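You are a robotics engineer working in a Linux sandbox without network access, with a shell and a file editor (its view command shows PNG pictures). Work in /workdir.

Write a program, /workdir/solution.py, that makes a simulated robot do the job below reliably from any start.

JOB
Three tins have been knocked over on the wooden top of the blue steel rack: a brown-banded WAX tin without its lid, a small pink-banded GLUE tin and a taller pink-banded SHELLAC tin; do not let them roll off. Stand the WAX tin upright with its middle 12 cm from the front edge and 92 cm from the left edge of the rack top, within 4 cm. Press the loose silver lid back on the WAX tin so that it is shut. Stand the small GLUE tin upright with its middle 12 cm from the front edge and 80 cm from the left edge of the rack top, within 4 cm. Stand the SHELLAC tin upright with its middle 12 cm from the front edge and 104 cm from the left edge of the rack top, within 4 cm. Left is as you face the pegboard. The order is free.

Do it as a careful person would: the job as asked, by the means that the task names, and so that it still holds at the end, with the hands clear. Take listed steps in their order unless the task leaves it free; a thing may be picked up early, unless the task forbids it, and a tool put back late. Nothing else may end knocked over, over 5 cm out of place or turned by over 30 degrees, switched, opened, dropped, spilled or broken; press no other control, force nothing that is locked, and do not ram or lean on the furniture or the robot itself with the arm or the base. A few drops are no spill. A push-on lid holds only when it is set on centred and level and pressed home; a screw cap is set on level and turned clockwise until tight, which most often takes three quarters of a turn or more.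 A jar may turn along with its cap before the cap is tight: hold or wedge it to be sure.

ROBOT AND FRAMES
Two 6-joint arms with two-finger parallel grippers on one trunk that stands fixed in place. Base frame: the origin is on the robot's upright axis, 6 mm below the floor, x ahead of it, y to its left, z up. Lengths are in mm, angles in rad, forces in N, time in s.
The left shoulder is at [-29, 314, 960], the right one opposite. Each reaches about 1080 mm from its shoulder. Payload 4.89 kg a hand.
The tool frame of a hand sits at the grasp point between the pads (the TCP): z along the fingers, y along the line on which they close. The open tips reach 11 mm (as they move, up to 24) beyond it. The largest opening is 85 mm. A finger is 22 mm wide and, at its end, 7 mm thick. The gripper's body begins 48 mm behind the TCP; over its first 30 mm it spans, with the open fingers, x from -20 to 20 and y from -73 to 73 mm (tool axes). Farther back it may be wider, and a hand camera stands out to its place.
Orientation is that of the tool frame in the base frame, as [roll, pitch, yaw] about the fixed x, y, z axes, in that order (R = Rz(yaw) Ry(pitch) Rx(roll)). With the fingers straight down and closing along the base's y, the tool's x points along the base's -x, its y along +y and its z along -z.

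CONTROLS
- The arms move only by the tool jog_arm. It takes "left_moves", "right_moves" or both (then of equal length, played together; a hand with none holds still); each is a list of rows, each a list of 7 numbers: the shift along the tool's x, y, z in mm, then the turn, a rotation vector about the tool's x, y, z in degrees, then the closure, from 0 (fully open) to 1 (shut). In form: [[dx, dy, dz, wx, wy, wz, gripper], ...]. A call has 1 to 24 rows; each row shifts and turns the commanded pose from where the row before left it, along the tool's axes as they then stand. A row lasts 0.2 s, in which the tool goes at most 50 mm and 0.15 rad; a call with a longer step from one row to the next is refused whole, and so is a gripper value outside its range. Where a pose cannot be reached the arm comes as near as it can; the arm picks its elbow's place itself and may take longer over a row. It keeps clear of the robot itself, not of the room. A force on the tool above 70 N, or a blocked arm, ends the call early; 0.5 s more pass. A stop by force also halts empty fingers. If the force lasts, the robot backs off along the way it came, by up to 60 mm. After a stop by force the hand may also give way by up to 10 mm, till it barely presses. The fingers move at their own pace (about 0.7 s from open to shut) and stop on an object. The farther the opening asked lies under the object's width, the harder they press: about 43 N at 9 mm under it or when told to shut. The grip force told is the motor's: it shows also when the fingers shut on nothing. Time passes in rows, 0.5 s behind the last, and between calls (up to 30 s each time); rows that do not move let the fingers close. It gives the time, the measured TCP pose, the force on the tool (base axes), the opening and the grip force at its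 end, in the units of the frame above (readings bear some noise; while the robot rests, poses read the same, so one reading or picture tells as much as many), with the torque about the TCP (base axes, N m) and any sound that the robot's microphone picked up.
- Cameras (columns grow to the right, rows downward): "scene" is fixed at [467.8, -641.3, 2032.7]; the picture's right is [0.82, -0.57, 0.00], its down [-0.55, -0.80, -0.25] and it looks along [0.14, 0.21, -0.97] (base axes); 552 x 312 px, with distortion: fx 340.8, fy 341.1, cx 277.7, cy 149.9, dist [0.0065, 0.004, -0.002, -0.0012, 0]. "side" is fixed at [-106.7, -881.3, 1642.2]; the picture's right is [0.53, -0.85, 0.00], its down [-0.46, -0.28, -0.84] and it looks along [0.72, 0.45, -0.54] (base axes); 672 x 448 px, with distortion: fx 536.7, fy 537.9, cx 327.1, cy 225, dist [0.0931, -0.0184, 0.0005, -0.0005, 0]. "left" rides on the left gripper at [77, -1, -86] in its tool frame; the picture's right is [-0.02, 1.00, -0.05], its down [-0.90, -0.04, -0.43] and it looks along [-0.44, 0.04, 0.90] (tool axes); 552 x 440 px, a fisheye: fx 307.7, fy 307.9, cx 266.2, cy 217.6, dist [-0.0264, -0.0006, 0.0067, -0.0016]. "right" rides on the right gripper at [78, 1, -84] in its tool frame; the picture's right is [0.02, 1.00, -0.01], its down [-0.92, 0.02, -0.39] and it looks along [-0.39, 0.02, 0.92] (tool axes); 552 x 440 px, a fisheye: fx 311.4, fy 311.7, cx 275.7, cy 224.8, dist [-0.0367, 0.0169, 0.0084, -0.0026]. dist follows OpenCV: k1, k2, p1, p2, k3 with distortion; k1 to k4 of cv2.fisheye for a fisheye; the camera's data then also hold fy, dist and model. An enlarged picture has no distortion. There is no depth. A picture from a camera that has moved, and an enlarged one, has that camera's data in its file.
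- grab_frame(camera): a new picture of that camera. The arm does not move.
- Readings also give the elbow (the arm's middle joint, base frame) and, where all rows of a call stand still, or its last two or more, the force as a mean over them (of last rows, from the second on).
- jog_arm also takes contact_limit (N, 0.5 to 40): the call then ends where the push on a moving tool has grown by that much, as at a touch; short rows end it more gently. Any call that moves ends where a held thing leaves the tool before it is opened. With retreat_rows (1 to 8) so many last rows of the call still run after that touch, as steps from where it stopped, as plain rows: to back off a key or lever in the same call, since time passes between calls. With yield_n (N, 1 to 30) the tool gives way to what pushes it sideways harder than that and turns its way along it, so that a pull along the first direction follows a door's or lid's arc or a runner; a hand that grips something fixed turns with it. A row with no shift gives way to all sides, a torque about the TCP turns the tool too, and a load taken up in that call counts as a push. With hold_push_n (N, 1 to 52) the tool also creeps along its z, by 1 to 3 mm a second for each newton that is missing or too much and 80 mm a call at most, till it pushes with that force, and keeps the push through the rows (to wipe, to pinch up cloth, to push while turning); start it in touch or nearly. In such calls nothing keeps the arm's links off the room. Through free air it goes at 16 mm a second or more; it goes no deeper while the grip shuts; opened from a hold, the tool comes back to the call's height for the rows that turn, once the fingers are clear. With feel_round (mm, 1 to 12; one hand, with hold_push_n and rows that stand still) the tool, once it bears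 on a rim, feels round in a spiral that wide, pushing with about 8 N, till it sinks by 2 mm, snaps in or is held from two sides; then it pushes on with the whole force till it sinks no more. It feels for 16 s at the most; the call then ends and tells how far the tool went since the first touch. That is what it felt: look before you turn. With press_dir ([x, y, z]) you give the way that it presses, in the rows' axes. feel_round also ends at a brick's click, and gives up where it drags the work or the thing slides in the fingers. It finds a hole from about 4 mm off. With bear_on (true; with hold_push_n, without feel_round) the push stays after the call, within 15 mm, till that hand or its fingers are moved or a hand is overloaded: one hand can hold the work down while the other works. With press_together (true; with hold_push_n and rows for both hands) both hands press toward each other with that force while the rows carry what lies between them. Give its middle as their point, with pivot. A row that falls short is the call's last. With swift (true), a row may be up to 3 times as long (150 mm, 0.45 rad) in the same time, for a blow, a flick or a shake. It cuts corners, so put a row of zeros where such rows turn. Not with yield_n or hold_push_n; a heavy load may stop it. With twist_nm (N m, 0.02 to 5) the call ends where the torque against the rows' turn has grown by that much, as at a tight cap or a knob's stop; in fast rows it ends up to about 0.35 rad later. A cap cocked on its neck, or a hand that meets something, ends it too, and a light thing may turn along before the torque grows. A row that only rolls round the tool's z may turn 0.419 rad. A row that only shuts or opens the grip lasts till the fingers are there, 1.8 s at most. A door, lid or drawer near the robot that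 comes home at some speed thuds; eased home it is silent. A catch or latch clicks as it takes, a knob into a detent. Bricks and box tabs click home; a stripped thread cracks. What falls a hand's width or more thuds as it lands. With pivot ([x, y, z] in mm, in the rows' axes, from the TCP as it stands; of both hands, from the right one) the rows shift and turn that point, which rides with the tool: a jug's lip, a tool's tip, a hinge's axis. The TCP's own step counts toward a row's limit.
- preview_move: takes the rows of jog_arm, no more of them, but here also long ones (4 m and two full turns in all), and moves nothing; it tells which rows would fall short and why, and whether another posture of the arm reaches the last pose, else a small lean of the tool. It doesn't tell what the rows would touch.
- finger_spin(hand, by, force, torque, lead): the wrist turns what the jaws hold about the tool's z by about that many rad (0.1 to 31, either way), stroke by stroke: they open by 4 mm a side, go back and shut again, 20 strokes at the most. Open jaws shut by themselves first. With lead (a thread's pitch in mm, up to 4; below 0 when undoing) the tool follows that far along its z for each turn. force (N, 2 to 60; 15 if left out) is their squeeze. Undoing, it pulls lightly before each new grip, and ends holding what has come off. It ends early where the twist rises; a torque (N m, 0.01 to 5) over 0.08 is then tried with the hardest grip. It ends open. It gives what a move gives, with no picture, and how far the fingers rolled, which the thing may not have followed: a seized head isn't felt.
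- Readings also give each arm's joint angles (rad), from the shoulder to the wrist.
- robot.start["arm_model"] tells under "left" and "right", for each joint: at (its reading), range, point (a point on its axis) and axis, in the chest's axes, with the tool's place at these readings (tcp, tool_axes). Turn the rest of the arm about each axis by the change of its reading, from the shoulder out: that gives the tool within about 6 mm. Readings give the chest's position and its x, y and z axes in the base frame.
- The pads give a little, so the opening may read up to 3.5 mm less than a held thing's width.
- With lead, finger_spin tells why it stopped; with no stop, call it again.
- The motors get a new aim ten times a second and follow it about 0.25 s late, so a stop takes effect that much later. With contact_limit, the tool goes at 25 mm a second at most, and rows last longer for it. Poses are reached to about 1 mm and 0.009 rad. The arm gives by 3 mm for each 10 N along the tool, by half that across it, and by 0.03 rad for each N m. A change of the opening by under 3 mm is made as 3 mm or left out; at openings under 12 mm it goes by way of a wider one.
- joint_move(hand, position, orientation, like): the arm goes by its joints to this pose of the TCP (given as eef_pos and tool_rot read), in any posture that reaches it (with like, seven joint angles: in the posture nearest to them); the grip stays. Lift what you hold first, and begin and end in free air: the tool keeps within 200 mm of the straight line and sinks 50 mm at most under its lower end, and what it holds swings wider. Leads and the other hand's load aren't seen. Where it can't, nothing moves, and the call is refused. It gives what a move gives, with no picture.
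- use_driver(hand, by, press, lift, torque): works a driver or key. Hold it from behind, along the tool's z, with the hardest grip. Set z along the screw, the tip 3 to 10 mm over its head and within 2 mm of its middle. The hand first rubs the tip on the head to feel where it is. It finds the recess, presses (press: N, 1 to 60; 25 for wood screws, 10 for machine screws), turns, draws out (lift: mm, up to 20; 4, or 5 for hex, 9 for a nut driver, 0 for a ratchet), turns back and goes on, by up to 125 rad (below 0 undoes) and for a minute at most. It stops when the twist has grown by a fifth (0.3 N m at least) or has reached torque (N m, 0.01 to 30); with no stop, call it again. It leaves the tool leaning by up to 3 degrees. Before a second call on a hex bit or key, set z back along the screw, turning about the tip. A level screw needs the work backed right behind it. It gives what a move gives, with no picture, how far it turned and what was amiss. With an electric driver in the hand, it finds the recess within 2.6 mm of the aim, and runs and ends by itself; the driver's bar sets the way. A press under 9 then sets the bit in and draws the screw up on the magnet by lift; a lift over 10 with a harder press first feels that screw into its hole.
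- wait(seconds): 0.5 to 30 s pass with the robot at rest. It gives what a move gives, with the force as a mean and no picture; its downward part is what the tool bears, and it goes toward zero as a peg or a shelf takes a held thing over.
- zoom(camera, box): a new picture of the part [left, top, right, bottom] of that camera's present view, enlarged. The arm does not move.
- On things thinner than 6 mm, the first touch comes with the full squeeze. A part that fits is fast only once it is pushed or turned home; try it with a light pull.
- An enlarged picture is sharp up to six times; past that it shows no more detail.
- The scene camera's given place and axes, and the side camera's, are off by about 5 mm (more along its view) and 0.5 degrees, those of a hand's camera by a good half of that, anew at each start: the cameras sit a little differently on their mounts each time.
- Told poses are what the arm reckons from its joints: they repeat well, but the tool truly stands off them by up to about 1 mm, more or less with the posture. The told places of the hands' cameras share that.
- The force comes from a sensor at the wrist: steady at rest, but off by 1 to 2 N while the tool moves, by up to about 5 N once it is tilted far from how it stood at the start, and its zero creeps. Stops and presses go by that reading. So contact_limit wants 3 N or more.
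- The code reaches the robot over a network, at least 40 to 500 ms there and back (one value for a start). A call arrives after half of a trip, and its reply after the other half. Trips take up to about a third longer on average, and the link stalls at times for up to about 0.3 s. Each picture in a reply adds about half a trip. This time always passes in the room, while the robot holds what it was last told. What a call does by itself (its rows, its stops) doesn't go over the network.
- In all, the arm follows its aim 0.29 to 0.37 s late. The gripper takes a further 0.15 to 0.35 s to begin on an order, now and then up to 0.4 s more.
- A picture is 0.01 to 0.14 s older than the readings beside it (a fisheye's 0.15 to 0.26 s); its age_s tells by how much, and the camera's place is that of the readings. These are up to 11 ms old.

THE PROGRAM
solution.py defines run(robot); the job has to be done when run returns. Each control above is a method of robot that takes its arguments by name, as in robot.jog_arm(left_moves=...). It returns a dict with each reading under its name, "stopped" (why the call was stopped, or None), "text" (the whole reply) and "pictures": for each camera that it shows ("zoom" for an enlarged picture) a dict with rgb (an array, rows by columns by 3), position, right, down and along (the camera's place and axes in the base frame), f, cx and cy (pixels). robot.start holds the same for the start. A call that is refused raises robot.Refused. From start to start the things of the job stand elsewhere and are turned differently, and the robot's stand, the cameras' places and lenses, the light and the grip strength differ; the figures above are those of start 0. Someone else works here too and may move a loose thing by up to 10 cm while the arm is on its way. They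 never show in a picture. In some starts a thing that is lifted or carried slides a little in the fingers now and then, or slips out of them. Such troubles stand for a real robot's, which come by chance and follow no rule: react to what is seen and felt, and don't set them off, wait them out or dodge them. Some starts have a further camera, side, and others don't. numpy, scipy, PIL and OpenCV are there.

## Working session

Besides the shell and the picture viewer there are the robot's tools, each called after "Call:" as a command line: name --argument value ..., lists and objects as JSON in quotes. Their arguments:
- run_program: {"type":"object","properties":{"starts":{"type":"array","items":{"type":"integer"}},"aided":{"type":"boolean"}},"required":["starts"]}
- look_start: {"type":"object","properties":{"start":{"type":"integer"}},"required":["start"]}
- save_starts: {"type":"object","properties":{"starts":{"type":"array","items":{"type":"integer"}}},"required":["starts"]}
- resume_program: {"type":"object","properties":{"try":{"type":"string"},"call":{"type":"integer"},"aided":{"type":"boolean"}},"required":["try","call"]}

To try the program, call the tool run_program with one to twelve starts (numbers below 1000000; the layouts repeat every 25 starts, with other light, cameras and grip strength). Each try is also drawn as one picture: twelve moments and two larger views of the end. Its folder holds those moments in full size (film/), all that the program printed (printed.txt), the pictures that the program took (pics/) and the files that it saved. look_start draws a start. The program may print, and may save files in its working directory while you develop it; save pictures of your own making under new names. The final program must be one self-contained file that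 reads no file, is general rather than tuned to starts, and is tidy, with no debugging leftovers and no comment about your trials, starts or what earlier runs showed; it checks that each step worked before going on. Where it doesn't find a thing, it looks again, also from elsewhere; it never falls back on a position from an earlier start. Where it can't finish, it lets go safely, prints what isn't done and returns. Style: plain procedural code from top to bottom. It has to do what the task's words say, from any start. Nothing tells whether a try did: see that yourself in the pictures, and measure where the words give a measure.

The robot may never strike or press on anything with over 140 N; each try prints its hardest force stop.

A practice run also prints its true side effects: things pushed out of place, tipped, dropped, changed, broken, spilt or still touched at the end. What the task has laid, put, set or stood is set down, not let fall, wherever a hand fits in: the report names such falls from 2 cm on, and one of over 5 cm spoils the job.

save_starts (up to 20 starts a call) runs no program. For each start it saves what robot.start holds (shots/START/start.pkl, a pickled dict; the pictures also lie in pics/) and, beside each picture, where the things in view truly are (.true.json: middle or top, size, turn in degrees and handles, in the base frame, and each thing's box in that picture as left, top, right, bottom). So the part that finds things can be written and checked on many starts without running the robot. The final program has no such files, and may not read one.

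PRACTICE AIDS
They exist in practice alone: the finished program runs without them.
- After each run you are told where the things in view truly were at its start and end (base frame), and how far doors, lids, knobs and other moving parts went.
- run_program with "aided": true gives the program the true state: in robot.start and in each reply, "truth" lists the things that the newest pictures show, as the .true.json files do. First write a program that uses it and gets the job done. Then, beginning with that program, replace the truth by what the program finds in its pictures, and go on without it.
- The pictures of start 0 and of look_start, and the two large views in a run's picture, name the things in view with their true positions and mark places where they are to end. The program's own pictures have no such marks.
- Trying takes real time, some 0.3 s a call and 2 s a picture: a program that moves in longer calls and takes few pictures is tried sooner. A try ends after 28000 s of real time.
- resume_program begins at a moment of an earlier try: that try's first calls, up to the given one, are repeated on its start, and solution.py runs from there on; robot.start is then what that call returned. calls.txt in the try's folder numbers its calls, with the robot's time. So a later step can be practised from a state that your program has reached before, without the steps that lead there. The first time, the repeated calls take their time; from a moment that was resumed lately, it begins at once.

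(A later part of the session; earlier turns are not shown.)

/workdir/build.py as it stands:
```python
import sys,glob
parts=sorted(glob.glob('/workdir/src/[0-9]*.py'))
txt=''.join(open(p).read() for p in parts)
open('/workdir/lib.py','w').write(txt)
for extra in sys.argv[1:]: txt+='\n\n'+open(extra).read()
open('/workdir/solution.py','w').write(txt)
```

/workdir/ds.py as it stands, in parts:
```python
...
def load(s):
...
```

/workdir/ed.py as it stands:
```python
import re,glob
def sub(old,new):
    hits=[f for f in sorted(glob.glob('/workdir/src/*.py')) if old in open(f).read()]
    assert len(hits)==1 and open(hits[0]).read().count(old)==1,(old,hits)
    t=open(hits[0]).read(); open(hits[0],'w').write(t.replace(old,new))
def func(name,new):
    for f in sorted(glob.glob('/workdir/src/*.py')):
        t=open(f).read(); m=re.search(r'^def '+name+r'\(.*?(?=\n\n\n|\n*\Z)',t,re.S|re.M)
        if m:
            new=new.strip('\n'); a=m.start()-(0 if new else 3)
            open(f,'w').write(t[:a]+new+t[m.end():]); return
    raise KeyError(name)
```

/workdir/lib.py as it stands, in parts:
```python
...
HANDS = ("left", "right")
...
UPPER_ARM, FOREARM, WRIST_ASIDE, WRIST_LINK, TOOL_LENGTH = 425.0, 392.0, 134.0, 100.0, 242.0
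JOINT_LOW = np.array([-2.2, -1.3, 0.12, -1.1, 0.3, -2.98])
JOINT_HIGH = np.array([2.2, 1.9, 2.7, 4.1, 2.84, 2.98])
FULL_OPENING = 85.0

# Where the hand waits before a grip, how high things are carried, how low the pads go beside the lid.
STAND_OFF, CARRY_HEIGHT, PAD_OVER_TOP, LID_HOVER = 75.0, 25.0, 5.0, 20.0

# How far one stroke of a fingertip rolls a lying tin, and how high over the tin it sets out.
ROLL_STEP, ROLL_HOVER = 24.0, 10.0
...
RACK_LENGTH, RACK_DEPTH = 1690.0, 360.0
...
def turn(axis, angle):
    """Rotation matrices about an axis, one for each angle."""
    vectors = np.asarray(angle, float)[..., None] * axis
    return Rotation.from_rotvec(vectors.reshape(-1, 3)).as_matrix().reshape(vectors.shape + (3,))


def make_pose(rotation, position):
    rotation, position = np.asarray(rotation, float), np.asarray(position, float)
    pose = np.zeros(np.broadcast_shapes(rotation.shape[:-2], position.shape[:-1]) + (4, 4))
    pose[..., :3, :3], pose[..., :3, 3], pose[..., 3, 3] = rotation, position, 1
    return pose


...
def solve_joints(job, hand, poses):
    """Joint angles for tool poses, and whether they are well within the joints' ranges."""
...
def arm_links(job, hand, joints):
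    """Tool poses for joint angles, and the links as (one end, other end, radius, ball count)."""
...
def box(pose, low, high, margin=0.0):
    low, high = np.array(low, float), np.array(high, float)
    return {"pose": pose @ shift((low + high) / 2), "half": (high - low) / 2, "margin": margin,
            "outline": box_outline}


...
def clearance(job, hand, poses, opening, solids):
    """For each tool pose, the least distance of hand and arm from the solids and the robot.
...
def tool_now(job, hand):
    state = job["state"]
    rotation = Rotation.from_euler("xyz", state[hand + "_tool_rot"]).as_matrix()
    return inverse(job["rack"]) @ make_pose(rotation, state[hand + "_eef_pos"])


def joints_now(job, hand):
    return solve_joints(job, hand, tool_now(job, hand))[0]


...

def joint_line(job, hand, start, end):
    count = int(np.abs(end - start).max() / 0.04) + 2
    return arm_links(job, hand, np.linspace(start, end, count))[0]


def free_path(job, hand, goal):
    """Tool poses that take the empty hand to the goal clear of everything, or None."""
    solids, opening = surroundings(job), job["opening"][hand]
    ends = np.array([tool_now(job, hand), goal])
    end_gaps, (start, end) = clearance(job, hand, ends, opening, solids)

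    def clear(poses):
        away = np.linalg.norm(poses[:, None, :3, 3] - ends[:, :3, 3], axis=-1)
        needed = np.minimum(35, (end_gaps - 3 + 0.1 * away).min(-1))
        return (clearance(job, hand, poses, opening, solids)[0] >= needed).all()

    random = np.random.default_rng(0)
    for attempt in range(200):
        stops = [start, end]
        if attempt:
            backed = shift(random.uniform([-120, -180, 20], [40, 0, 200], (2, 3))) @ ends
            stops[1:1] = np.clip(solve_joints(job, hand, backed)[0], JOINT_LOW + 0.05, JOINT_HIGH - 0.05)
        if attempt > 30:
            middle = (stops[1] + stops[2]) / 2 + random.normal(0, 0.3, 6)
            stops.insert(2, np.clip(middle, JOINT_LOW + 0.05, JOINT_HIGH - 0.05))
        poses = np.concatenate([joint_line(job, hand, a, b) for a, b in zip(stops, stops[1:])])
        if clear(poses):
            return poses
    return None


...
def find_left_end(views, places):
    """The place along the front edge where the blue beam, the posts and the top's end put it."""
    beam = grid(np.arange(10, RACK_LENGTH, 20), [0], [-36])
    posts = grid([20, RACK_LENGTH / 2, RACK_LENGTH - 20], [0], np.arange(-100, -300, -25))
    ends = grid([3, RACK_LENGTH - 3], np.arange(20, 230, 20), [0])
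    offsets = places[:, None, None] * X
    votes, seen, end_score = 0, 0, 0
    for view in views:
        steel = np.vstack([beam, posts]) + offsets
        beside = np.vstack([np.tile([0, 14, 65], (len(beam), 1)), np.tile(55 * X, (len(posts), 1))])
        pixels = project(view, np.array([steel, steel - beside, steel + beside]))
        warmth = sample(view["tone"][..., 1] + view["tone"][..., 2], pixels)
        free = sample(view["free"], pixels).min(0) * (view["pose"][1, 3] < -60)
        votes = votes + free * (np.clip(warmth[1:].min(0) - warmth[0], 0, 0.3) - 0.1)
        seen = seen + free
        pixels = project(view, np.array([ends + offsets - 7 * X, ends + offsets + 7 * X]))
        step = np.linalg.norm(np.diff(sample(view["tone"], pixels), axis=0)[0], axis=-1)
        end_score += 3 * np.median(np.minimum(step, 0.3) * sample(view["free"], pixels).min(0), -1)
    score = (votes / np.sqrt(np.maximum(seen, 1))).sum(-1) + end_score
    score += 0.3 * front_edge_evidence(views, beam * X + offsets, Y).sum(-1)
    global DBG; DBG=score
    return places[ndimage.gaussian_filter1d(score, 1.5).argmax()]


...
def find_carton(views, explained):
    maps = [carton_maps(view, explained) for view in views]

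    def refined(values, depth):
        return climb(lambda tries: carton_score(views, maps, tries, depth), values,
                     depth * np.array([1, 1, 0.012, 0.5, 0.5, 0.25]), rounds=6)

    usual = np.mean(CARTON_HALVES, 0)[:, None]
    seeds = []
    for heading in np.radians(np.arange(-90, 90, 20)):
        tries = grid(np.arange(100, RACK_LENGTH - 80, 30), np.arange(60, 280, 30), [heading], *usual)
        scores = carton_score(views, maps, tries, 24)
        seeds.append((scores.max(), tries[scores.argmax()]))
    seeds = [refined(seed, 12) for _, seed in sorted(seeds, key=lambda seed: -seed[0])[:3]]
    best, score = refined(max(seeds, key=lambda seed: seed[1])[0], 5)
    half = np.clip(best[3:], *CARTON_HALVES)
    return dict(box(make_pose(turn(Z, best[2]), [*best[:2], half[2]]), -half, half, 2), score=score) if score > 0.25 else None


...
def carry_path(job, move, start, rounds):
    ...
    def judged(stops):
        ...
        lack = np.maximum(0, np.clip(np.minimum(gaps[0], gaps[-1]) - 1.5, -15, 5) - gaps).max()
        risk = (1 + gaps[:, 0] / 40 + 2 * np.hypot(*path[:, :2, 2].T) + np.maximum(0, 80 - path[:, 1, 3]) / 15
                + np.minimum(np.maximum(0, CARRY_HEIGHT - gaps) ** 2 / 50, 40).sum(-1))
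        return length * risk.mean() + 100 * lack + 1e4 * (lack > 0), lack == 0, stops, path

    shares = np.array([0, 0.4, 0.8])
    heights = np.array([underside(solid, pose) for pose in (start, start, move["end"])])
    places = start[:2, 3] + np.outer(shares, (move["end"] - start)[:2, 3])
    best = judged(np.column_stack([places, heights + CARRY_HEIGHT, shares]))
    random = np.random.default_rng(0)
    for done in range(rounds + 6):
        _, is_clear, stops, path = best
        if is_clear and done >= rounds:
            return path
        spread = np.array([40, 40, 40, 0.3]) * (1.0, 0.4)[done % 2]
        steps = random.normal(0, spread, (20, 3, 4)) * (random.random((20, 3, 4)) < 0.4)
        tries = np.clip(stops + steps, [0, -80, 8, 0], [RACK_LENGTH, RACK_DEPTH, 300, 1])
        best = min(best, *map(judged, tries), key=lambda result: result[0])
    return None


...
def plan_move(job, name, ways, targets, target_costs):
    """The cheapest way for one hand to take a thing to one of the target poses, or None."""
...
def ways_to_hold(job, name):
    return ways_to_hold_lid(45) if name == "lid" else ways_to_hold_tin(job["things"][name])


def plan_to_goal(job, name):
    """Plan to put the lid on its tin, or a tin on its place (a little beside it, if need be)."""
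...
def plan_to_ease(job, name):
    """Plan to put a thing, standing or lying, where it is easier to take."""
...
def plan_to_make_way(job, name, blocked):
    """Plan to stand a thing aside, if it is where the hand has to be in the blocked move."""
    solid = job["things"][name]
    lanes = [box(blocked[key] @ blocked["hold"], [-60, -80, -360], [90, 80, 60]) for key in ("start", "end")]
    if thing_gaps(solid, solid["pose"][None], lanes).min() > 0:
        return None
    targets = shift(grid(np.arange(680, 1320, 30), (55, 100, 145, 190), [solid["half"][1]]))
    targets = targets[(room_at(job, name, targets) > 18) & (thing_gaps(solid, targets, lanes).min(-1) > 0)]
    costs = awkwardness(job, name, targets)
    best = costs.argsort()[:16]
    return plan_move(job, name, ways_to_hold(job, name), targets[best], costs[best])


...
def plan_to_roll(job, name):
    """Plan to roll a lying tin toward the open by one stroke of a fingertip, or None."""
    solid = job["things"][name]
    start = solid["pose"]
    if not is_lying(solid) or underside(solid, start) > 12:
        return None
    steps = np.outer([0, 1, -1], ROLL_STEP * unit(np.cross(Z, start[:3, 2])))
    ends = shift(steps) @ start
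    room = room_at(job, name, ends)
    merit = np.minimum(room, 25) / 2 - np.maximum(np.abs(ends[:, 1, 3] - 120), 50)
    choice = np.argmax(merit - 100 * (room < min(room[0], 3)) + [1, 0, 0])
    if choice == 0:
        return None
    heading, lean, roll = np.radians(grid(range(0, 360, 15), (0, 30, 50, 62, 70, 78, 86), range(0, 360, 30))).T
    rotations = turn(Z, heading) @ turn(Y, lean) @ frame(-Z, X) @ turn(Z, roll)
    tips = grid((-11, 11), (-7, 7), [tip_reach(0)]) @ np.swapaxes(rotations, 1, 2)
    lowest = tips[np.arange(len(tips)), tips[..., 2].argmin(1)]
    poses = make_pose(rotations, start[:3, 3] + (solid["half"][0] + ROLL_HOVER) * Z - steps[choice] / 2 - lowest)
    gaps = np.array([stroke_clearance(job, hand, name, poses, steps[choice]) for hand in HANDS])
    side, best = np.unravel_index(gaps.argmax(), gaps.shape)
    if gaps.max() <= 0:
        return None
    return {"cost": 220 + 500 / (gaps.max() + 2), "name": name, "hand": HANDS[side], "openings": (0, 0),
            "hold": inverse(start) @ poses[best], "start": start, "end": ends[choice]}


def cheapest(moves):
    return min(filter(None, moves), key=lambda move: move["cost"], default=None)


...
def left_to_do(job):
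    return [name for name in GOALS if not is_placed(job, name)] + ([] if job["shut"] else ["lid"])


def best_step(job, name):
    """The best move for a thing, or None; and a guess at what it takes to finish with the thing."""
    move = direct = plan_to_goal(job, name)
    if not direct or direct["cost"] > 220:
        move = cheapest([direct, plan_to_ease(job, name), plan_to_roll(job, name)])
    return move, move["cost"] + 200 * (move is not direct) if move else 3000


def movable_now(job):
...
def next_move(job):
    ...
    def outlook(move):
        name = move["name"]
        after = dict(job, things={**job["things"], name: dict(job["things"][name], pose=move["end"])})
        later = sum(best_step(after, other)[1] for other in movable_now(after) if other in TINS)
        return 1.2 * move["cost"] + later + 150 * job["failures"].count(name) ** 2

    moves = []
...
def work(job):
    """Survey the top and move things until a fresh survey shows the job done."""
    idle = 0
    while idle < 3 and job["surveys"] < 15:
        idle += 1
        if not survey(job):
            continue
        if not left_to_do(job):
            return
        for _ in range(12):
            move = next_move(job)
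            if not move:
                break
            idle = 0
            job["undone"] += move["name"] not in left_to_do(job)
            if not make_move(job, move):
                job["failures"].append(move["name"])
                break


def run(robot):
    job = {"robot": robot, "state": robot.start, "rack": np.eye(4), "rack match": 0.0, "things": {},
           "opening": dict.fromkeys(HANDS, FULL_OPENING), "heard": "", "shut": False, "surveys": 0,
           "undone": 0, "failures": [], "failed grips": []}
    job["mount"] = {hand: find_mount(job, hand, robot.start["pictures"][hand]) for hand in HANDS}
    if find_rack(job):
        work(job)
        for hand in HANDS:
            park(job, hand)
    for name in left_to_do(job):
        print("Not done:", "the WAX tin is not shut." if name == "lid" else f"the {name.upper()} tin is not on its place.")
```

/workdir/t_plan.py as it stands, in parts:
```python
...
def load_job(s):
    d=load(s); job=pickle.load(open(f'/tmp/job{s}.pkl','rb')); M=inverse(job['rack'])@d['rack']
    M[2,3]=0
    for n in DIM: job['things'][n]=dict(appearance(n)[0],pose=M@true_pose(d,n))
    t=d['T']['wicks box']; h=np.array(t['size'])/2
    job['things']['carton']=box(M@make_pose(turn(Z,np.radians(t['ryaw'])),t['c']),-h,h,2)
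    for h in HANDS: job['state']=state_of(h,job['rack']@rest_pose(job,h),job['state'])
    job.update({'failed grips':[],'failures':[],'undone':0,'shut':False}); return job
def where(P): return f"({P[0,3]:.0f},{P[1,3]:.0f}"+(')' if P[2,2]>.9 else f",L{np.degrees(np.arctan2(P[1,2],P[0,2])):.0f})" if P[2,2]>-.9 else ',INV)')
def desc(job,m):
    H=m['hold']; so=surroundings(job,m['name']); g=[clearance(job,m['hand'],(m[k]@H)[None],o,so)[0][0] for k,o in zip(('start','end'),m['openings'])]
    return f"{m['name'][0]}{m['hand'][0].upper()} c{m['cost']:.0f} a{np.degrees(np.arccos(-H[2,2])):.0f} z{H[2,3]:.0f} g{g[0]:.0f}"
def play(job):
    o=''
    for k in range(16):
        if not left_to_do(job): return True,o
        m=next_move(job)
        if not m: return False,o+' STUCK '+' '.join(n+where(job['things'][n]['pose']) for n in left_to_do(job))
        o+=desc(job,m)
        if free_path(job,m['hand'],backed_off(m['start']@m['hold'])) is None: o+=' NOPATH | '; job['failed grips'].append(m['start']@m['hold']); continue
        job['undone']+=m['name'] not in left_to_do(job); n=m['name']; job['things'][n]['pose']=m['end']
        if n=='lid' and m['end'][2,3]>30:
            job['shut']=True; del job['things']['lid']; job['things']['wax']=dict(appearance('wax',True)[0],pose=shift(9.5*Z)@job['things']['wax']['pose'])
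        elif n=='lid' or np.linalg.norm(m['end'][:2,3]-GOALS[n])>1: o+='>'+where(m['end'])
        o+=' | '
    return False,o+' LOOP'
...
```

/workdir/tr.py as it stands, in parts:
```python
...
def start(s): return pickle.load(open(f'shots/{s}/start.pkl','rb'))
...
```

```bash
cd /workdir && cat > t_self.py <<'EOF'
import pickle,re,numpy as np,collections,sys
np.set_printoptions(suppress=True,precision=2,linewidth=200)
D=pickle.load(open('runs/018_start0/self.pkl','rb'))
C=collections.Counter()
for h,Q,t in D:
    m=re.search(r'\(row (\d+): ([^;]*); short by ([\d.]+)',t)
    C[m.group(2) if m else t[:40]]+=1
    if m: print(h[0],m.group(1),m.group(2)[:40],m.group(3),Q[int(m.group(1))],t[28:60])
print(C)
EOF
python t_self.py | cut -c1-150 | tail -70
```

```text
r 21 the arm would meet the robot's body 16.0 [-0.11  1.06  0.57 -0.32  1.8  -0.21]  row 21, 22, 23, 24 (row 21: the
l 17 the arm would meet the robot's body 19.0 [ 0.6   0.68  1.43 -0.34  2.05 -0.22] row 17, 18, 19, 20, 21, 22, 23, 
l 21 the arm would meet the robot's body 6.0 [0.47 0.06 2.51 2.56 2.64 0.55] row 21, 22, 23, 24 (row 21: the 
l 17 the arm would meet the robot's body 11.0 [ 0.22  0.4   0.92  0.3   2.43 -2.01] row 17, 18, 19, 20, 21, 22, 23, 
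l 14 the arm would meet the robot's body 15.0 [ 0.02 -0.    1.98 -0.07  2.13 -1.49] row 14, 15, 16, 17, 18, 19, 20, 
l 21 the arm would meet the robot's body 14.0 [ 0.02  0.17  2.16 -0.47  1.4   1.61] row 21, 22, 23, 24 (row 21: the 
r 18 the arm would meet the robot's body 5.0 [-0.46  0.56  1.94 -0.06  2.08  1.97]  row 18, 19, 20, 21, 22, 23, 24 
r 23 the arm would meet the robot's body 11.0 [ 0.07  1.08  1.    3.44  2.68 -1.6 ]  row 23, 24 (row 23: the arm wou
r 16 the arm would meet the robot's body 11.0 [-0.02  0.03  1.89 -0.24  2.04  0.27]  row 16, 17, 18, 19, 20, 21, 22,
l 22 the arm would meet the robot's body 9.0 [-0.11  0.29  1.09  0.01  2.05 -2.06] row 22, 23, 24 (row 22: the arm 
l 13 the arm would meet the robot's body 18.0 [-0.16  0.42  0.86 -0.09  2.06  0.76] row 13, 14, 15, 16, 17, 18, 19, 
r 14 the arm would meet the robot's body 11.0 [-0.    0.47  1.49 -0.1   1.94  0.61]  row 14, 15, 16, 17, 18, 19, 20,
r 24 the arm would meet the robot's body 8.0 [-0.45  0.99  1.03 -0.45  1.9  -1.44]  row 24 (row 24: the arm would m
r 23 the arm would meet the robot's body 16.0 [-0.53 -0.    2.04  3.05  2.61  0.81]  row 23, 24 (row 23: the arm wou
l 20 the arm would meet the robot's body 18.0 [-0.22  0.93  2.12 -0.43  1.8   2.38] row 20, 21, 22, 23, 24 (row 20: 
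r 15 the arm would meet the robot's body 16.0 [ 0.49  0.52  1.55  0.02  2.15 -1.66]  row 15, 16, 17, 18, 19, 20, 21,
r 21 the arm would meet the robot's body 5.0 [ 0.22  0.55  2.28 -0.37  1.97 -0.86]  row 21, 22, 23, 24 (row 21: the
l 14 the arm would meet the robot's body 11.0 [-0.2   0.53  1.72 -0.16  1.77  0.88] row 14, 15, 16, 17, 18, 19, 20, 
r 24 the arm would meet the robot's body 11.0 [-0.04  0.47  1.39  3.34  2.64 -1.93]  row 24 (row 24: the arm would m
r 24 the arm would meet the robot's body 17.0 [ 0.82 -0.04  1.45  1.12  2.67  1.11]  row 24 (row 24: the arm would m
l 14 the arm would meet the robot's body 10.0 [0.31 0.5  1.3  0.01 2.03 1.25] row 14, 15, 16, 17, 18, 19, 20, 
r 16 the arm would meet the robot's body 5.0 [ 0.09  0.51  2.14  0.07  2.22 -2.  ]  row 16, 17, 18, 19, 20, 21, 22,
l 23 the arm would meet the robot's body 15.0 [0.11 0.36 2.15 3.48 2.65 0.88] row 23, 24 (row 23: the arm woul
r 12 the arm would meet the robot's body 14.0 [-0.17  0.12  1.79 -0.    2.14  1.16]  row 12, 13, 14, 15, 16, 17, 18,
r 19 the arm would meet the robot's body 25.0 [-0.03  0.85  1.15 -0.2   2.37 -0.43]  row 19, 20, 21, 22, 23, 24 (row
l 20 the arm would meet the robot's body 10.0 [ 0.5   0.11  1.75  2.41  2.58 -2.24] row 20, 21, 22, 23, 24 (row 20: 
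l 23 the arm would meet the robot's body 30.0 [0.91 0.72 1.83 3.84 2.68 0.94] row 23, 24 (row 23: the arm woul
r 22 the arm would meet the robot's body 9.0 [ 0.2   0.72  0.92 -0.25  2.64  0.31]  row 22, 23, 24 (row 22: the arm
r 16 the arm would meet the robot's body 6.0 [ 0.49  0.56  1.11 -0.17  1.87  1.47]  row 16, 17, 18, 19, 20, 21, 22,
r 15 the arm would meet the robot's body 3.0 [ 0.21  0.03  1.83 -0.16  2.26 -0.28]  row 15, 16, 17, 18, 19, 20, 21,
l 15 the arm would meet the robot's body 20.0 [-0.45  0.06  1.88 -0.21  2.18 -0.56] row 15, 16, 17, 18, 19, 20, 21, 
l 18 the arm would meet the robot's body 16.0 [ 0.05  0.72  1.21 -0.08  1.92  1.15] row 18, 19, 20, 21, 22, 23, 24 (
l 18 the arm would meet the robot's body 14.0 [ 0.23  0.45  1.64 -0.39  1.99 -0.8 ] row 18, 19, 20, 21, 22, 23, 24 (
l 22 the arm would meet the robot's body 21.0 [-0.15  0.49  1.4   3.74  2.69  1.24] row 22, 23, 24 (row 22: the arm 
l 20 the arm would meet the robot's body 8.0 [-0.12  0.07  2.09  0.43  2.55  1.03] row 20, 21, 22, 23, 24 (row 20: 
r 18 the arm would meet the robot's body 15.0 [ 0.37  0.42  1.51 -0.17  1.89  0.46]  row 18, 19, 20, 21, 22, 23, 24 
l 20 the arm would meet the robot's body 10.0 [-0.62  1.    1.9   0.09  2.23  1.64] row 20, 21, 22, 23, 24 (row 20: 
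r 24 the arm would meet the robot's body 5.0 [ 0.09  1.    1.56  3.38  2.61 -2.02]  row 24 (row 24: the arm would m
l 18 the arm would meet the robot's body 26.0 [ 0.12  0.8   1.13  0.04  2.28 -2.26] row 18, 19, 20, 21, 22, 23, 24 (
l 16 the arm would meet the robot's body 24.0 [ 0.34  0.71  1.51 -0.22  1.96  0.32] row 16, 17, 18, 19, 20, 21, 22, 
l 18 the arm would meet the robot's body 4.0 [-0.06  0.65  1.33  0.04  2.01  1.02] row 18, 19, 20, 21, 22, 23, 24 (
r 17 the arm would meet the robot's body 16.0 [-0.54  0.48  1.83 -0.16  2.25 -0.5 ]  row 17, 18, 19, 20, 21, 22, 23,
r 20 the arm would meet the robot's body 7.0 [ 0.45  0.59  1.41 -0.03  2.    0.76]  row 20, 21, 22, 23, 24 (row 20:
l 14 the arm would meet the robot's body 18.0 [ 0.07  0.23  1.77 -0.17  2.08 -1.13] row 14, 15, 16, 17, 18, 19, 20, 
l 22 the arm would meet the robot's body 15.0 [0.12 0.63 0.95 1.93 2.63 0.56] row 22, 23, 24 (row 22: the arm 
r 18 the arm would meet the robot's body 18.0 [-0.32  0.74  2.12 -0.02  1.49 -0.9 ]  row 18, 19, 20, 21, 22, 23, 24 
l 21 the arm would meet the robot's body 12.0 [0.9  0.44 1.77 2.64 2.62 0.58] row 21, 22, 23, 24 (row 21: the 
l 17 the arm would meet the robot's body 7.0 [-0.55  0.09  1.65 -0.17  2.11  0.45] row 17, 18, 19, 20, 21, 22, 23, 
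r 22 the arm would meet the robot's body 29.0 [-0.66  0.86  0.95  0.95  2.67 -2.41]  row 22, 23, 24 (row 22: the arm
l 20 the arm would meet the robot's body 5.0 [-0.45  0.21  1.9   2.24  2.6   0.57] row 20, 21, 22, 23, 24 (row 20: 
r 23 the arm would meet the robot's body 16.0 [-0.59  0.36  2.31  3.34  2.62 -2.1 ]  row 23, 24 (row 23: the arm wou
r 23 the arm would meet the robot's body 6.0 [0.01 0.97 2.25 3.94 2.66 0.67]  row 23, 24 (row 23: the arm wou
l 20 the arm would meet the robot's body 10.0 [-0.51  0.38  2.43  3.06  2.62  0.68] row 20, 21, 22, 23, 24 (row 20: 
l 18 the arm would meet the robot's body 11.0 [0.18 0.52 2.04 0.26 2.42 1.24] row 18, 19, 20, 21, 22, 23, 24 (
l 13 the arm would meet the robot's body 5.0 [0.41 0.38 1.27 0.03 2.21 0.91] row 13, 14, 15, 16, 17, 18, 19, 
r 20 the arm would meet the robot's body 19.0 [-0.58  0.3   1.39 -0.06  2.37 -0.82]  row 20, 21, 22, 23, 24 (row 20:
r 21 the arm would meet the robot's body 15.0 [-0.4   0.34  2.36  2.14  2.58 -2.07]  row 21, 22, 23, 24 (row 21: the
l 15 the arm would meet the robot's body 14.0 [ 0.01  0.22  2.2  -0.19  2.22 -0.53] row 15, 16, 17, 18, 19, 20, 21, 
l 24 the arm would meet the robot's body 19.0 [-0.69  0.97  1.37  0.05  2.32 -1.14] row 24 (row 24: the arm would me
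l 19 the arm would meet the robot's body 21.0 [ 0.23  0.93  0.98 -0.12  2.01  1.76] row 19, 20, 21, 22, 23, 24 (row 
l 24 the arm would meet the robot's body 42.0 [0.51 0.96 0.84 4.08 2.81 0.01] row 24 (row 24: the arm would me
r 13 the arm would meet the robot's body 5.0 [-0.34  0.12  1.58  0.07  2.16 -1.62]  row 13, 14, 15, 16, 17, 18, 19,
r 19 the arm would meet the robot's body 19.0 [ 0.15  0.91  0.55 -0.45  1.9   2.3 ]  row 19, 20, 21, 22, 23, 24 (row
l 22 the arm would meet the robot's body 11.0 [ 0.89 -0.03  1.77  2.64  2.57 -2.48] row 22, 23, 24 (row 22: the arm 
r 22 the arm would meet the robot's body 7.0 [ 0.74  0.46  1.39 -0.35  1.97  2.5 ]  row 22, 23, 24 (row 22: the arm
l 22 the arm would meet the robot's body 17.0 [0.04 0.97 1.88 0.15 2.54 1.99] row 22, 23, 24 (row 22: the arm 
r 14 the arm would meet the robot's body 22.0 [ 0.22  0.53  1.54 -0.14  2.   -1.7 ]  row 14, 15, 16, 17, 18, 19, 20,
l 15 the arm would meet the robot's body 14.0 [ 0.36  0.51  1.48 -0.14  2.22 -0.68] row 15, 16, 17, 18, 19, 20, 21, 
r 24 the arm would meet the robot's body 19.0 [ 0.78  0.69  1.92  2.98  2.69 -1.57]  row 24 (row 24: the arm would m
Counter({'every row is in reach': 580, "the arm would meet the robot's body": 120})
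```

```bash
cd /workdir && cat > t_self.py <<'EOF'
import pickle,re,numpy as np,cv2
D=pickle.load(open('runs/018_start0/self.pkl','rb'))
ok=[];bad=[]
for h,Q,t in D:
    m=re.search(r'\(row (\d+): ([^;]*); short by ([\d.]+)',t)
    k=int(m.group(1)) if m else 25
    ok+=list(Q[1:k])
    if m: bad.append(Q[k])
ok=np.array(ok);bad=np.array(bad)
if __name__=='__main__':
  ims=[]
  for a,lo,hi,sel in((3,-1.2,4.2,lambda q:q[:,0]>-9),(5,-3.2,3.2,lambda q:q[:,3]>.7)):
    im=np.full((460,660,3),255,np.uint8)
    P=lambda x,y:(int(30+(x-lo)/(hi-lo)*620),int(440-y/3*430))
    for x in np.arange(np.ceil(lo*2)/2,hi,.5): cv2.line(im,P(x,0),P(x,3),(220,220,220)); cv2.putText(im,f'{x:g}',(P(x,0)[0]-8,455),0,.35,(0,0,0))
    for y in np.arange(0,3,.25): cv2.line(im,P(lo,y),P(hi,y),(220,220,220)); cv2.putText(im,f'{y:g}',(0,P(0,y)[1]),0,.35,(0,0,0))
    for q in ok[sel(ok)]: cv2.circle(im,P(q[a],q[4]),1,(0,160,0),-1)
    for q in bad[sel(bad)]: cv2.circle(im,P(q[a],q[4]),3,(0,0,255),-1)
    ims.append(im)
  cv2.imwrite('/tmp/a.png',np.hstack(ims))
EOF
python t_self.py
```

```text
(no output)
```

View /tmp/a.png

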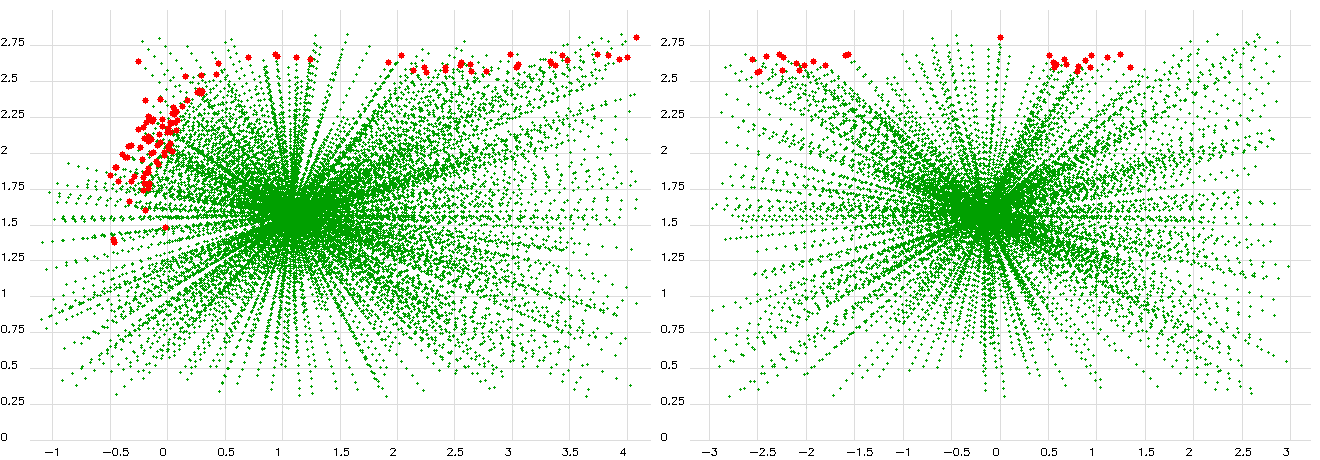

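```bash
cd /workdir && export OMP_NUM_THREADS=1 OPENBLAS_NUM_THREADS=1 && python - <<'EOF'
import pickle,glob,numpy as np
from lib import *
np.set_printoptions(suppress=True,precision=2,linewidth=200)
Q=[]
for f in glob.glob('shots/*/start.pkl'):
    s=pickle.load(open(f,'rb')); job={'state':s,'rack':np.eye(4)}
    Q+=[joints_now(job,h) for h in HANDS]
Q=np.array(Q); print(len(Q),Q.min(0),Q.max(0))
from t_self import ok,bad
print(((bad[:,3]>.45)&(bad[:,4]<2.52)).sum())
EOF
ls /tmp/job*.pkl | wc -l; time python t_plan.py
```

```text
80 [-0.77 -0.69  1.    0.92  1.57 -0.77] [0.76 0.24 1.7  1.46 1.57 0.76]
0
25
 0 sR c57 a60 z3 g20 | gR c54 a45 z9 g22 | wR c55 a45 z32 g29 | lR c70 a0 z12 g11 | 18s
 1 sR c44 a60 z3 g32 | gR c64 a45 z9 g15 | wR c55 a45 z32 g26 | lR c70 a0 z12 g11 | 21s
 2 sL c60 a60 z27 g19 | wL c239 a124 z-4 g31>(757,171,L17) | wL c307 a90 z8 g7>(950,75,L-90) | wR c72 a60 z0 g15 | gL c70 a45 z9 g19 | lL c94 a15 z15 g12 | 73s
 3 gR c54 a60 z6 g15 | wR c43 a60 z8 g30 | sR c50 a60 z11 g26 | lL c96 a15 z15 g11 | 17s
 4 sL c49 a60 z11 g21 | gR c46 a60 z6 g19 | wL c78 a30 z48 g14 | lL c95 a15 z15 g12 | 21s
 5 gR c42 a60 z6 g23 | wR c44 a60 z8 g24 | sL c157 a45 z32 g8 | lL c97 a15 z15 g11 | 11s
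 6 sR c48 a60 z11 g24 | gR c54 a45 z9 g28 | wR c56 a45 z32 g26 | lR c70 a0 z12 g11 | 13s
 7 gR c47 a60 z6 g21 | sR c43 a60 z3 g37 | wR c55 a45 z32 g28 | lR c73 a0 z12 g10 | 19s
 8 gR c45 a60 z6 g20 | wR c42 a60 z8 g29 | sR c73 a60 z3 g19 | lL c97 a15 z15 g11 | 18s
 9 gR c40 a60 z6 g32 | wR c48 a60 z8 g22 | sR c69 a60 z3 g14 | lR c94 a15 z15 g12 | 13s
10 gL c52 a45 z9 g27 | wR c43 a60 z8 g29 | sR c82 a60 z3 g10 | lL c94 a15 z15 g12 | 16s
11 gR c45 a60 z6 g20 | wR c42 a60 z8 g26 | sR c68 a60 z3 g19 | lL c94 a15 z15 g12 | 18s
12 wR c65 a30 z32 g16 | gR c51 a60 z6 g33 | sR c90 a75 z3 g10 | lR c73 a0 z12 g10 | 15s
13 wR c71 a45 z32 g18 | sR c68 a60 z-5 g15 | gR c73 a60 z6 g14 | lR c73 a0 z12 g10 | 24s
14 wR c152 a30 z48 g3 | gR c69 a60 z6 g17 | sR c71 a60 z3 g19 | lR c70 a0 z12 g11 | 14s
15 wR c60 a60 z8 g19 | sR c53 a60 z11 g22 | gR c70 a45 z9 g19 | lL c97 a15 z15 g11 | 15s
16 wR c75 a45 z48 g14 | sR c60 a60 z11 g27 | gR c73 a45 z9 g22 | lR c70 a0 z12 g11 | 13s
17 gR c41 a60 z6 g24 | wR c44 a60 z8 g24 | sR c63 a60 z3 g18 | lL c97 a15 z15 g11 | 12s
18 gR c72 a60 z6 g15 | wR c42 a60 z8 g28 | sR c153 a45 z32 g6 | lL c101 a15 z15 g11 | 14s
19 wR c100 a30 z32 g12 | sR c63 a60 z3 g21 | gR c66 a60 z6 g22 | lR c70 a0 z12 g11 | 24s
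21 wL c88 a60 z8 g10 | sR c46 a60 z11 g27 | gL c65 a45 z9 g25 | lL c97 a15 z15 g11 | 19s
22 gR c52 a45 z9 g26 | sR c51 a60 z3 g18 | wR c56 a45 z32 g28 | lR c70 a0 z12 g11 | 13s
23 gR c41 a60 z6 g24 | wR c47 a60 z8 g21 | sR c51 a60 z11 g29 | lR c95 a15 z15 g12 | 12s
24 gR c48 a60 z6 g25 | sR c84 a60 z3 g6 | wR c55 a45 z32 g28 | lR c73 a0 z12 g10 | 15s
45 gR c54 a60 z6 g14 | sL c69 a60 z27 g15 | wL c56 a60 z8 g53 | lL c96 a15 z15 g11 | 16s
real	3m52.193s
user	7m36.466s
sys	0m3.542s
```

```bash
cd /workdir && export OMP_NUM_THREADS=1 OPENBLAS_NUM_THREADS=1 && python - <<'EOF'
from ed import *
sub("JOINT_LOW = np.array([-2.2, -1.3, 0.12, -1.1, 0.3, -2.98])\nJOINT_HIGH = np.array([2.2, 1.9, 2.7, 4.1, 2.84, 2.98])\nFULL_OPENING = 85.0\n",
"FULL_OPENING = 85.0\n\n# Within these joint angles a hand stays clear of its own arm.\nJOINT_LOW = np.array([-2.2, -1.3, 0.12, 0.45, 0.3, -2.98])\nJOINT_HIGH = np.array([2.2, 1.9, 2.7, 4.1, 2.52, 2.98])\n")
sub("""    ends = np.array([tool_now(job, hand), goal])
    end_gaps, (start, end) = clearance(job, hand, ends, opening, solids)
""","""    start, end = nearest_joints(job, hand, np.array([tool_now(job, hand), goal]))
    ends = arm_links(job, hand, np.array([start, end]))[0]
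    end_gaps = clearance(job, hand, ends, opening, solids)[0]
""")
sub("np.clip(solve_joints(job, hand, backed)[0], JOINT_LOW + 0.05, JOINT_HIGH - 0.05)","nearest_joints(job, hand, backed)")
sub("def joint_line(","""def nearest_joints(job, hand, poses):
    return np.clip(solve_joints(job, hand, poses)[0], JOINT_LOW + 0.001, JOINT_HIGH - 0.001)


def joint_line(""")
sub("""    best = judged(np.column_stack([places, heights + CARRY_HEIGHT, shares]))
""","""    retreat = -np.outer([1, 1, 0], (start @ move["hold"])[:2, 2])
    tries = [np.column_stack([places + back * retreat, heights + [CARRY_HEIGHT if back else lift, lift, lift], shares])
             for lift in (CARRY_HEIGHT, 110, 170) for back in (0, 100)]
""")
sub("""    for done in range(rounds + 6):
        _, is_clear, stops, path = best
""","""    for done in range(rounds + 8):
        _, is_clear, stops, path = min(map(judged, tries), key=lambda result: result[0])
""")
sub("""        tries = np.clip(stops + steps, [0, -80, 8, 0], [RACK_LENGTH, RACK_DEPTH, 300, 1])
        best = min(best, *map(judged, tries), key=lambda result: result[0])
""","""        tries = [stops, *np.clip(stops + steps, [0, -80, 8, 0], [RACK_LENGTH, RACK_DEPTH, 300, 1])]
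""")
sub("    global DBG; DBG=score\n","")
sub("return dict(box(make_pose(turn(Z, best[2]), [*best[:2], half[2]]), -half, half, 2), score=score) if score > 0.25 else None","return box(make_pose(turn(Z, best[2]), [*best[:2], half[2]]), -half, half, 2) if score > 0.25 else None")
func('best_step','''
def best_step(job, name):
    """The best move for a thing, or None; and a guess at what it takes to finish with the thing."""
    move = direct = plan_to_goal(job, name)
    if not direct or direct["cost"] > 220:
        move = cheapest([direct, plan_to_ease(job, name)]) or plan_to_roll(job, name)
    return move, move["cost"] + 200 * (move is not direct) if move else 3000
''')
sub('"cost": 220 + 500 / (gaps.max() + 2)','"cost": 700 + 500 / (gaps.max() + 2)')
sub("""    return plan_move(job, name, ways_to_hold(job, name), targets[best], costs[best])
""","""    move = plan_move(job, name, ways_to_hold(job, name), targets[best], costs[best])
    return move and dict(move, makes_way=True)
""")
sub("""        return 1.2 * move["cost"] + later + 150 * job["failures"].count(name) ** 2
""","""        return 1.2 * move["cost"] + later + 150 * job["failures"].count(name) ** 2 + 2000 * (name in job["set aside"])
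""")
sub("""            job["undone"] += move["name"] not in left_to_do(job)
""","""            job["undone"] += move["name"] not in left_to_do(job)
            job["set aside"] = job["set aside"] + [move["name"]] if "makes_way" in move else []
""")
sub('''"undone": 0, "failures"''','''"undone": 0, "set aside": [], "failures"''')
t=open('t_plan.py').read()
t=t.replace("'undone':0,","'undone':0,'set aside':[],").replace("n=m['name']; job['things']","n=m['name']; job['set aside']=job['set aside']+[n] if 'makes_way' in m else []; job['things']").replace("{m['hand'][0].upper()} c","{m['hand'][0].upper()}{'~'*(m['openings']==(0,0))} c")
open('t_plan.py','w').write(t)
EOF
python build.py dev/rec.py; time python t_plan.py
```

```text
 0 sR c57 a60 z3 g20 | gR c54 a45 z9 g22 | wR c55 a45 z32 g29 | lR c70 a0 z12 g11 | 15s
 1 wR c56 a30 z32 g27 | sR c61 a60 z11 g28 | gR c65 a45 z9 g36 | lR c70 a0 z12 g11 | 15s
 2 wL c344 a90 z8 g4>(950,75,L-60) | wR c66 a60 z8 g19 | gR c67 a45 z9 g19 | sR c77 a60 z3 g11 | lL c94 a15 z15 g12 | 38s
 3 gR c50 a45 z9 g33 | wR c43 a60 z8 g30 | sR c50 a60 z11 g26 | lL c96 a15 z15 g11 | 13s
 4 sR c48 a60 z11 g21 | gR c46 a60 z6 g19 | wL c71 a30 z48 g21 | lL c95 a15 z15 g12 | 10s
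 5 gR c42 a60 z6 g23 | sL c138 a45 z32 g8 | wR c53 a60 z8 g24 | lL c97 a15 z15 g11 | 9s
 6 gR c54 a45 z9 g28 | sR c56 a60 z11 g24 | wR c56 a45 z32 g26 | lR c70 a0 z12 g11 | 10s
 7 gR c47 a60 z6 g21 | sR c45 a60 z11 g29 | wR c55 a45 z32 g28 | lR c73 a0 z12 g10 | 14s
 8 gR c45 a60 z6 g20 | wR c42 a60 z8 g29 | sR c86 a60 z3 g11 | lL c97 a15 z15 g11 | 13s
 9 gR c40 a60 z6 g32 | wR c48 a60 z8 g22 | sR c69 a60 z3 g14 | lR c94 a15 z15 g12 | 10s
10 gR c50 a45 z9 g27 | wR c43 a60 z8 g29 | sR c82 a60 z3 g10 | lL c94 a15 z15 g12 | 12s
11 gR c45 a60 z6 g20 | wR c42 a60 z8 g26 | sR c68 a60 z3 g19 | lL c94 a15 z15 g12 | 15s
12 gR c53 a45 z9 g27 | wR c69 a60 z8 g21 | sR c90 a75 z3 g10 | lR c73 a0 z12 g10 | 12s
13 wR c73 a45 z32 g18 | sR c68 a60 z-5 g15 | gR c74 a45 z9 g17 | lR c73 a0 z12 g10 | 18s
14 wR c152 a30 z48 g3 | gR c70 a45 z9 g19 | sR c85 a45 z32 g27 | lR c70 a0 z12 g11 | 17s
15 wR c65 a60 z8 g19 | sR c53 a60 z11 g22 | gR c70 a45 z9 g19 | lL c97 a15 z15 g11 | 13s
16 wR c75 a45 z48 g14 | sR c60 a60 z11 g27 | gR c73 a45 z9 g22 | lR c70 a0 z12 g11 | 12s
17 gR c41 a60 z6 g24 | wR c44 a60 z8 g24 | sR c73 a60 z3 g18 | lL c97 a15 z15 g11 | 11s
18 gR c72 a60 z6 g15 | wR c42 a60 z8 g28 | sR c153 a45 z32 g6 | lL c101 a15 z15 g11 | 13s
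19 wR c100 a30 z32 g12 | sR c63 a60 z3 g21 | gR c68 a45 z9 g24 | lR c70 a0 z12 g11 | 25s
21 wR c96 a60 z8 g10 | sR c46 a60 z11 g27 | gR c62 a45 z9 g25 | lL c97 a15 z15 g11 | 25s
22 gR c52 a45 z9 g26 | wR c56 a45 z32 g28 | sR c84 a60 z3 g10 | lR c70 a0 z12 g11 | 11s
23 gR c41 a60 z6 g24 | wR c47 a60 z8 g21 | sR c51 a60 z11 g29 | lR c95 a15 z15 g12 | 10s
24 gR c54 a45 z9 g35 | wR c53 a60 z8 g33 | sR c104 a45 z32 g11 | lR c73 a0 z12 g10 | 12s
45 gR c51 a45 z9 g36 | sL c98 a45 z32 g19 | wR c53 a60 z8 g23 | lL c96 a15 z15 g11 | 14s
real	3m6.826s
user	6m3.355s
sys	0m3.413s
```

```bash
cd /workdir && cut -c1-170 runs/016_start102/log.txt | sed -n 1,75p
```

```text
[29s #15] SURVEY shel[1147  109   63]0.87 wax[749 190  32]L160.86 glue[655  79  43]0.83 lid[853  47   8]0.92 c c c cart[532 133  41]0.84 rack 0.77
[29s #15] MOVE shellac left cost 61 lean 60 z19 85.0 [1147  109   63] -> [1040  120   62]
[80s #23]   confirm shellac True 0.92 moved [-1.2  3.   1.4] err [1.1 1.2 0.6] tilt 0.0/0
[83s #25]   confirm shellac True 0.84 moved [ 0.2 -0.4  0.2] err [1.3 0.8 0.8] tilt 0.0/0
[86s #27]   confirm shellac True 0.87 moved [-0.5 -0.1  0.2] err [0.8 0.7 1. ] tilt 0.0/0
[94s #30]   shut 65.5 37.2 [0.4, 0.8, -0.6]
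[98s #32]   in hand shellac True 0.88 x1 [-0.8 -0.   0. ] 1.0° err [-0.1  0.9  0.6] tilt 1.3/0
[104s #34]   lowered 21.6 of 33.6 65.5
[111s #38]   confirm shellac True 0.85 moved [ 0.4  0.8 -0.5] err [-0.2  1.   0.5] tilt 0.0/0
[111s #38]   => True
[111s #38] MOVE wax left cost 239 lean 124 z-4 0 [749 190  32]L16 -> [756 167  32]L16
[140s #43]   shut 0.0 31.2 [-0.3, 0.7, -0.7]
[142s #45]   confirm wax True 0.91 moved [1.2 3.3 2.5] err [ 2.5  0.9 -0.1] tilt 90.0/90
[145s #47]   confirm wax True 0.96 moved [ 0.  -0.1  0.3] err [2.6 0.8 0.2] tilt 90.0/90
[148s #49]   confirm wax True 0.92 moved [-0.6 -0.  -0.1] err [2.  0.8 0.1] tilt 90.0/90
[157s #52]   lowered 14.6 of 20.0 0.0
[157s #53]   press 6 [-0.7, 0.7, 7.1] [746.5, 268.1, 896.0] 0.0
[167s #55]   shut 0.0 30.7 [0.3, 1.1, -0.7]
[172s #58]   confirm wax False 0.27 moved [0. 0. 0.] err [ 11.5 -35.   -0.9] tilt 90.0/90
[172s #58]   => False
[207s #72] SURVEY shel[1042  118   63]0.90 wax[747 205  33]L160.87 glue[656  80  42]0.84 lid[855  49   7]0.99 c c c cart[532 134  41]0.87 rack 0.77
[207s #72] MOVE glue left cost 52 lean 60 z6 85.0 [656  80  42] -> [800 120  42]
[257s #80]   confirm glue True 0.90 moved [-1.8  0.9  2.3] err [-1.7  0.3 -0. ] tilt 0.0/0
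[260s #82]   confirm glue True 0.93 moved [0.4 0.4 0.1] err [-1.2  0.7  0.1] tilt 0.0/0
[263s #84]   confirm glue True 0.96 moved [ 0.4 -0.5 -0.2] err [-0.8  0.2 -0. ] tilt 0.0/0
[271s #87]   shut 60.0 37.4 [-0.9, 1.1, 2.3]
[275s #89]   in hand glue True 1.00 x1 [ 0.6 -0.  -0.5] 0.8° err [-0.3  0.4 -0.5] tilt 0.8/0
[282s #91]   lowered 21.7 of 33.4 60.0
[288s #95]   confirm glue True 0.89 moved [-1.   0.9 -0.6] err [-1.2  1.5 -0.7] tilt 0.0/0
[288s #95]   => True
[288s #95] MOVE wax left cost 248 lean 113 z-11 0 [747 205  33]L16 -> [753 182  33]L16
[306s #99]   shut 0.0 30.5 [-0.1, 1.3, -0.5]
[307s #101]   confirm wax True 0.84 moved [-1.8  2.2  2.3] err [-0.1  1.6 -0.4] tilt 90.0/90
[310s #103]   confirm wax True 0.86 moved [-0.4 -0.3  0.4] err [-0.5  1.3  0. ] tilt 90.0/90
[313s #105]   confirm wax True 0.83 moved [ 0.2 -0.2  0.2] err [-0.4  1.1  0.3] tilt 90.0/90
[322s #108]   lowered 15.7 of 20.0 0.0
[322s #109]   press 6 [-3.4, 1.2, 6.4] [750.4, 289.6, 895.5] 0.0
[332s #111]   shut 0.0 30.6 [-1.0, 2.0, -0.1]
[337s #114]   confirm wax True 0.87 moved [-1.5  7.   0. ] err [-0.7  0.6  0.3] tilt 90.0/90
[337s #114]   => True
[337s #114] MOVE glue left cost 110 lean 45 z9 85.0 [798 121  43] -> [980  55  42]
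[379s #120]   confirm glue True 0.96 moved [ 1.1 -0.4  0.4] err [-0.1  1.1 -0.4] tilt 0.0/0
[382s #122]   confirm glue True 0.94 moved [ 0.1 -0.2  0.3] err [-0.   0.9 -0.1] tilt 0.0/0
[384s #124]   confirm glue True 0.93 moved [ 0.  -0.1  0.2] err [0.  0.8 0.1] tilt 0.0/0
[393s #127]   shut 60.8 37.8 [-1.7, 1.7, 0.1]
[397s #129]   in hand glue True 1.00 x1 [-0.3 -0.  -1.2] 0.1° err [ 0.   1.  -0.2] tilt 0.1/1
[404s #131]   lowered 21.9 of 34.0 60.8
[411s #135]   confirm glue True 0.98 moved [-0.   0.7 -0.3] err [ 0.1  1.7 -0.4] tilt 0.0/0
[411s #135]   => True
[411s #135] MOVE wax left cost 239 lean 124 z-3 0 [750 190  36]L17 -> [757 167  36]L17
[437s #140]   shut 0.0 27.5 [-0.5, 1.1, -0.5]
[439s #142]   confirm wax True 0.85 moved [ 0.4  0.1 -0.4] err [-0.4  0.7 -0.1] tilt 90.0/90
[439s #142]   FAILED is_unchanged
[444s #144]   FAILED close_in
[444s #144]   => False
[475s #158] SURVEY glue[981  50  44]0.87 shel[1041  116   64]0.88 wax[752 187  34]L160.85 lid[854  47   9]0.93 c c c cart[532 133  42]0.81 rack 0.77
[475s #158] MOVE wax left cost 239 lean 123 z-3 0 [752 187  34]L16 -> [758 163  34]L16
[526s #164]   shut 0.0 30.8 [0.1, 1.4, -0.2]
[527s #166]   confirm wax True 0.90 moved [0.  4.6 1.9] err [1.3 1.4 0.3] tilt 90.0/90
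[530s #168]   confirm wax True 0.98 moved [ 0.  -0.2  0.5] err [1.3 1.2 0.8] tilt 90.0/90
[533s #170]   confirm wax True 0.98 moved [-0.2  0.1 -0.1] err [1.1 1.3 0.7] tilt 90.0/90
[542s #173]   lowered 12.5 of 20.0 0.0
[542s #174]   press 6 [0.4, 1.7, 2.4] [749.1, 264.9, 890.8] 0.0
[552s #176]   shut 0.0 30.4 [0.2, 1.5, -0.2]
[558s #179]   confirm wax True 0.94 moved [-2.6  9.2 -0.3] err [1.5 0.8 1.3] tilt 90.0/90
[558s #179]   => True
[558s #179] MOVE glue left cost 117 lean 45 z9 85.0 [981  50  44] -> [790 102  42]
[580s #185]   confirm glue True 1.00 moved [-1.6  4.1 -0.3] err [-0.2  1.7 -0.8] tilt 0.0/0
[584s #187]   confirm glue True 0.94 moved [ 0.1 -0.4  0.6] err [-0.2  1.3 -0.2] tilt 0.0/0
[587s #189]   confirm glue True 1.00 moved [-0.1 -0.4  0.2] err [-0.3  0.8 -0. ] tilt 0.0/0
[595s #192]   shut 60.8 37.0 [-1.4, 2.0, 0.7]
[599s #194]   in hand glue True 1.00 x1 [ 0.4 -0.1 -0. ] 0.6° err [-0.3  1.1  0.3] tilt 0.7/0
[606s #196]   lowered 23.2 of 35.2 60.8
[613s #200]   confirm glue True 0.98 moved [-0.4  0.4 -0.5] err [ 0.2  1.6 -0.3] tilt 0.0/0
[613s #200]   => True
```

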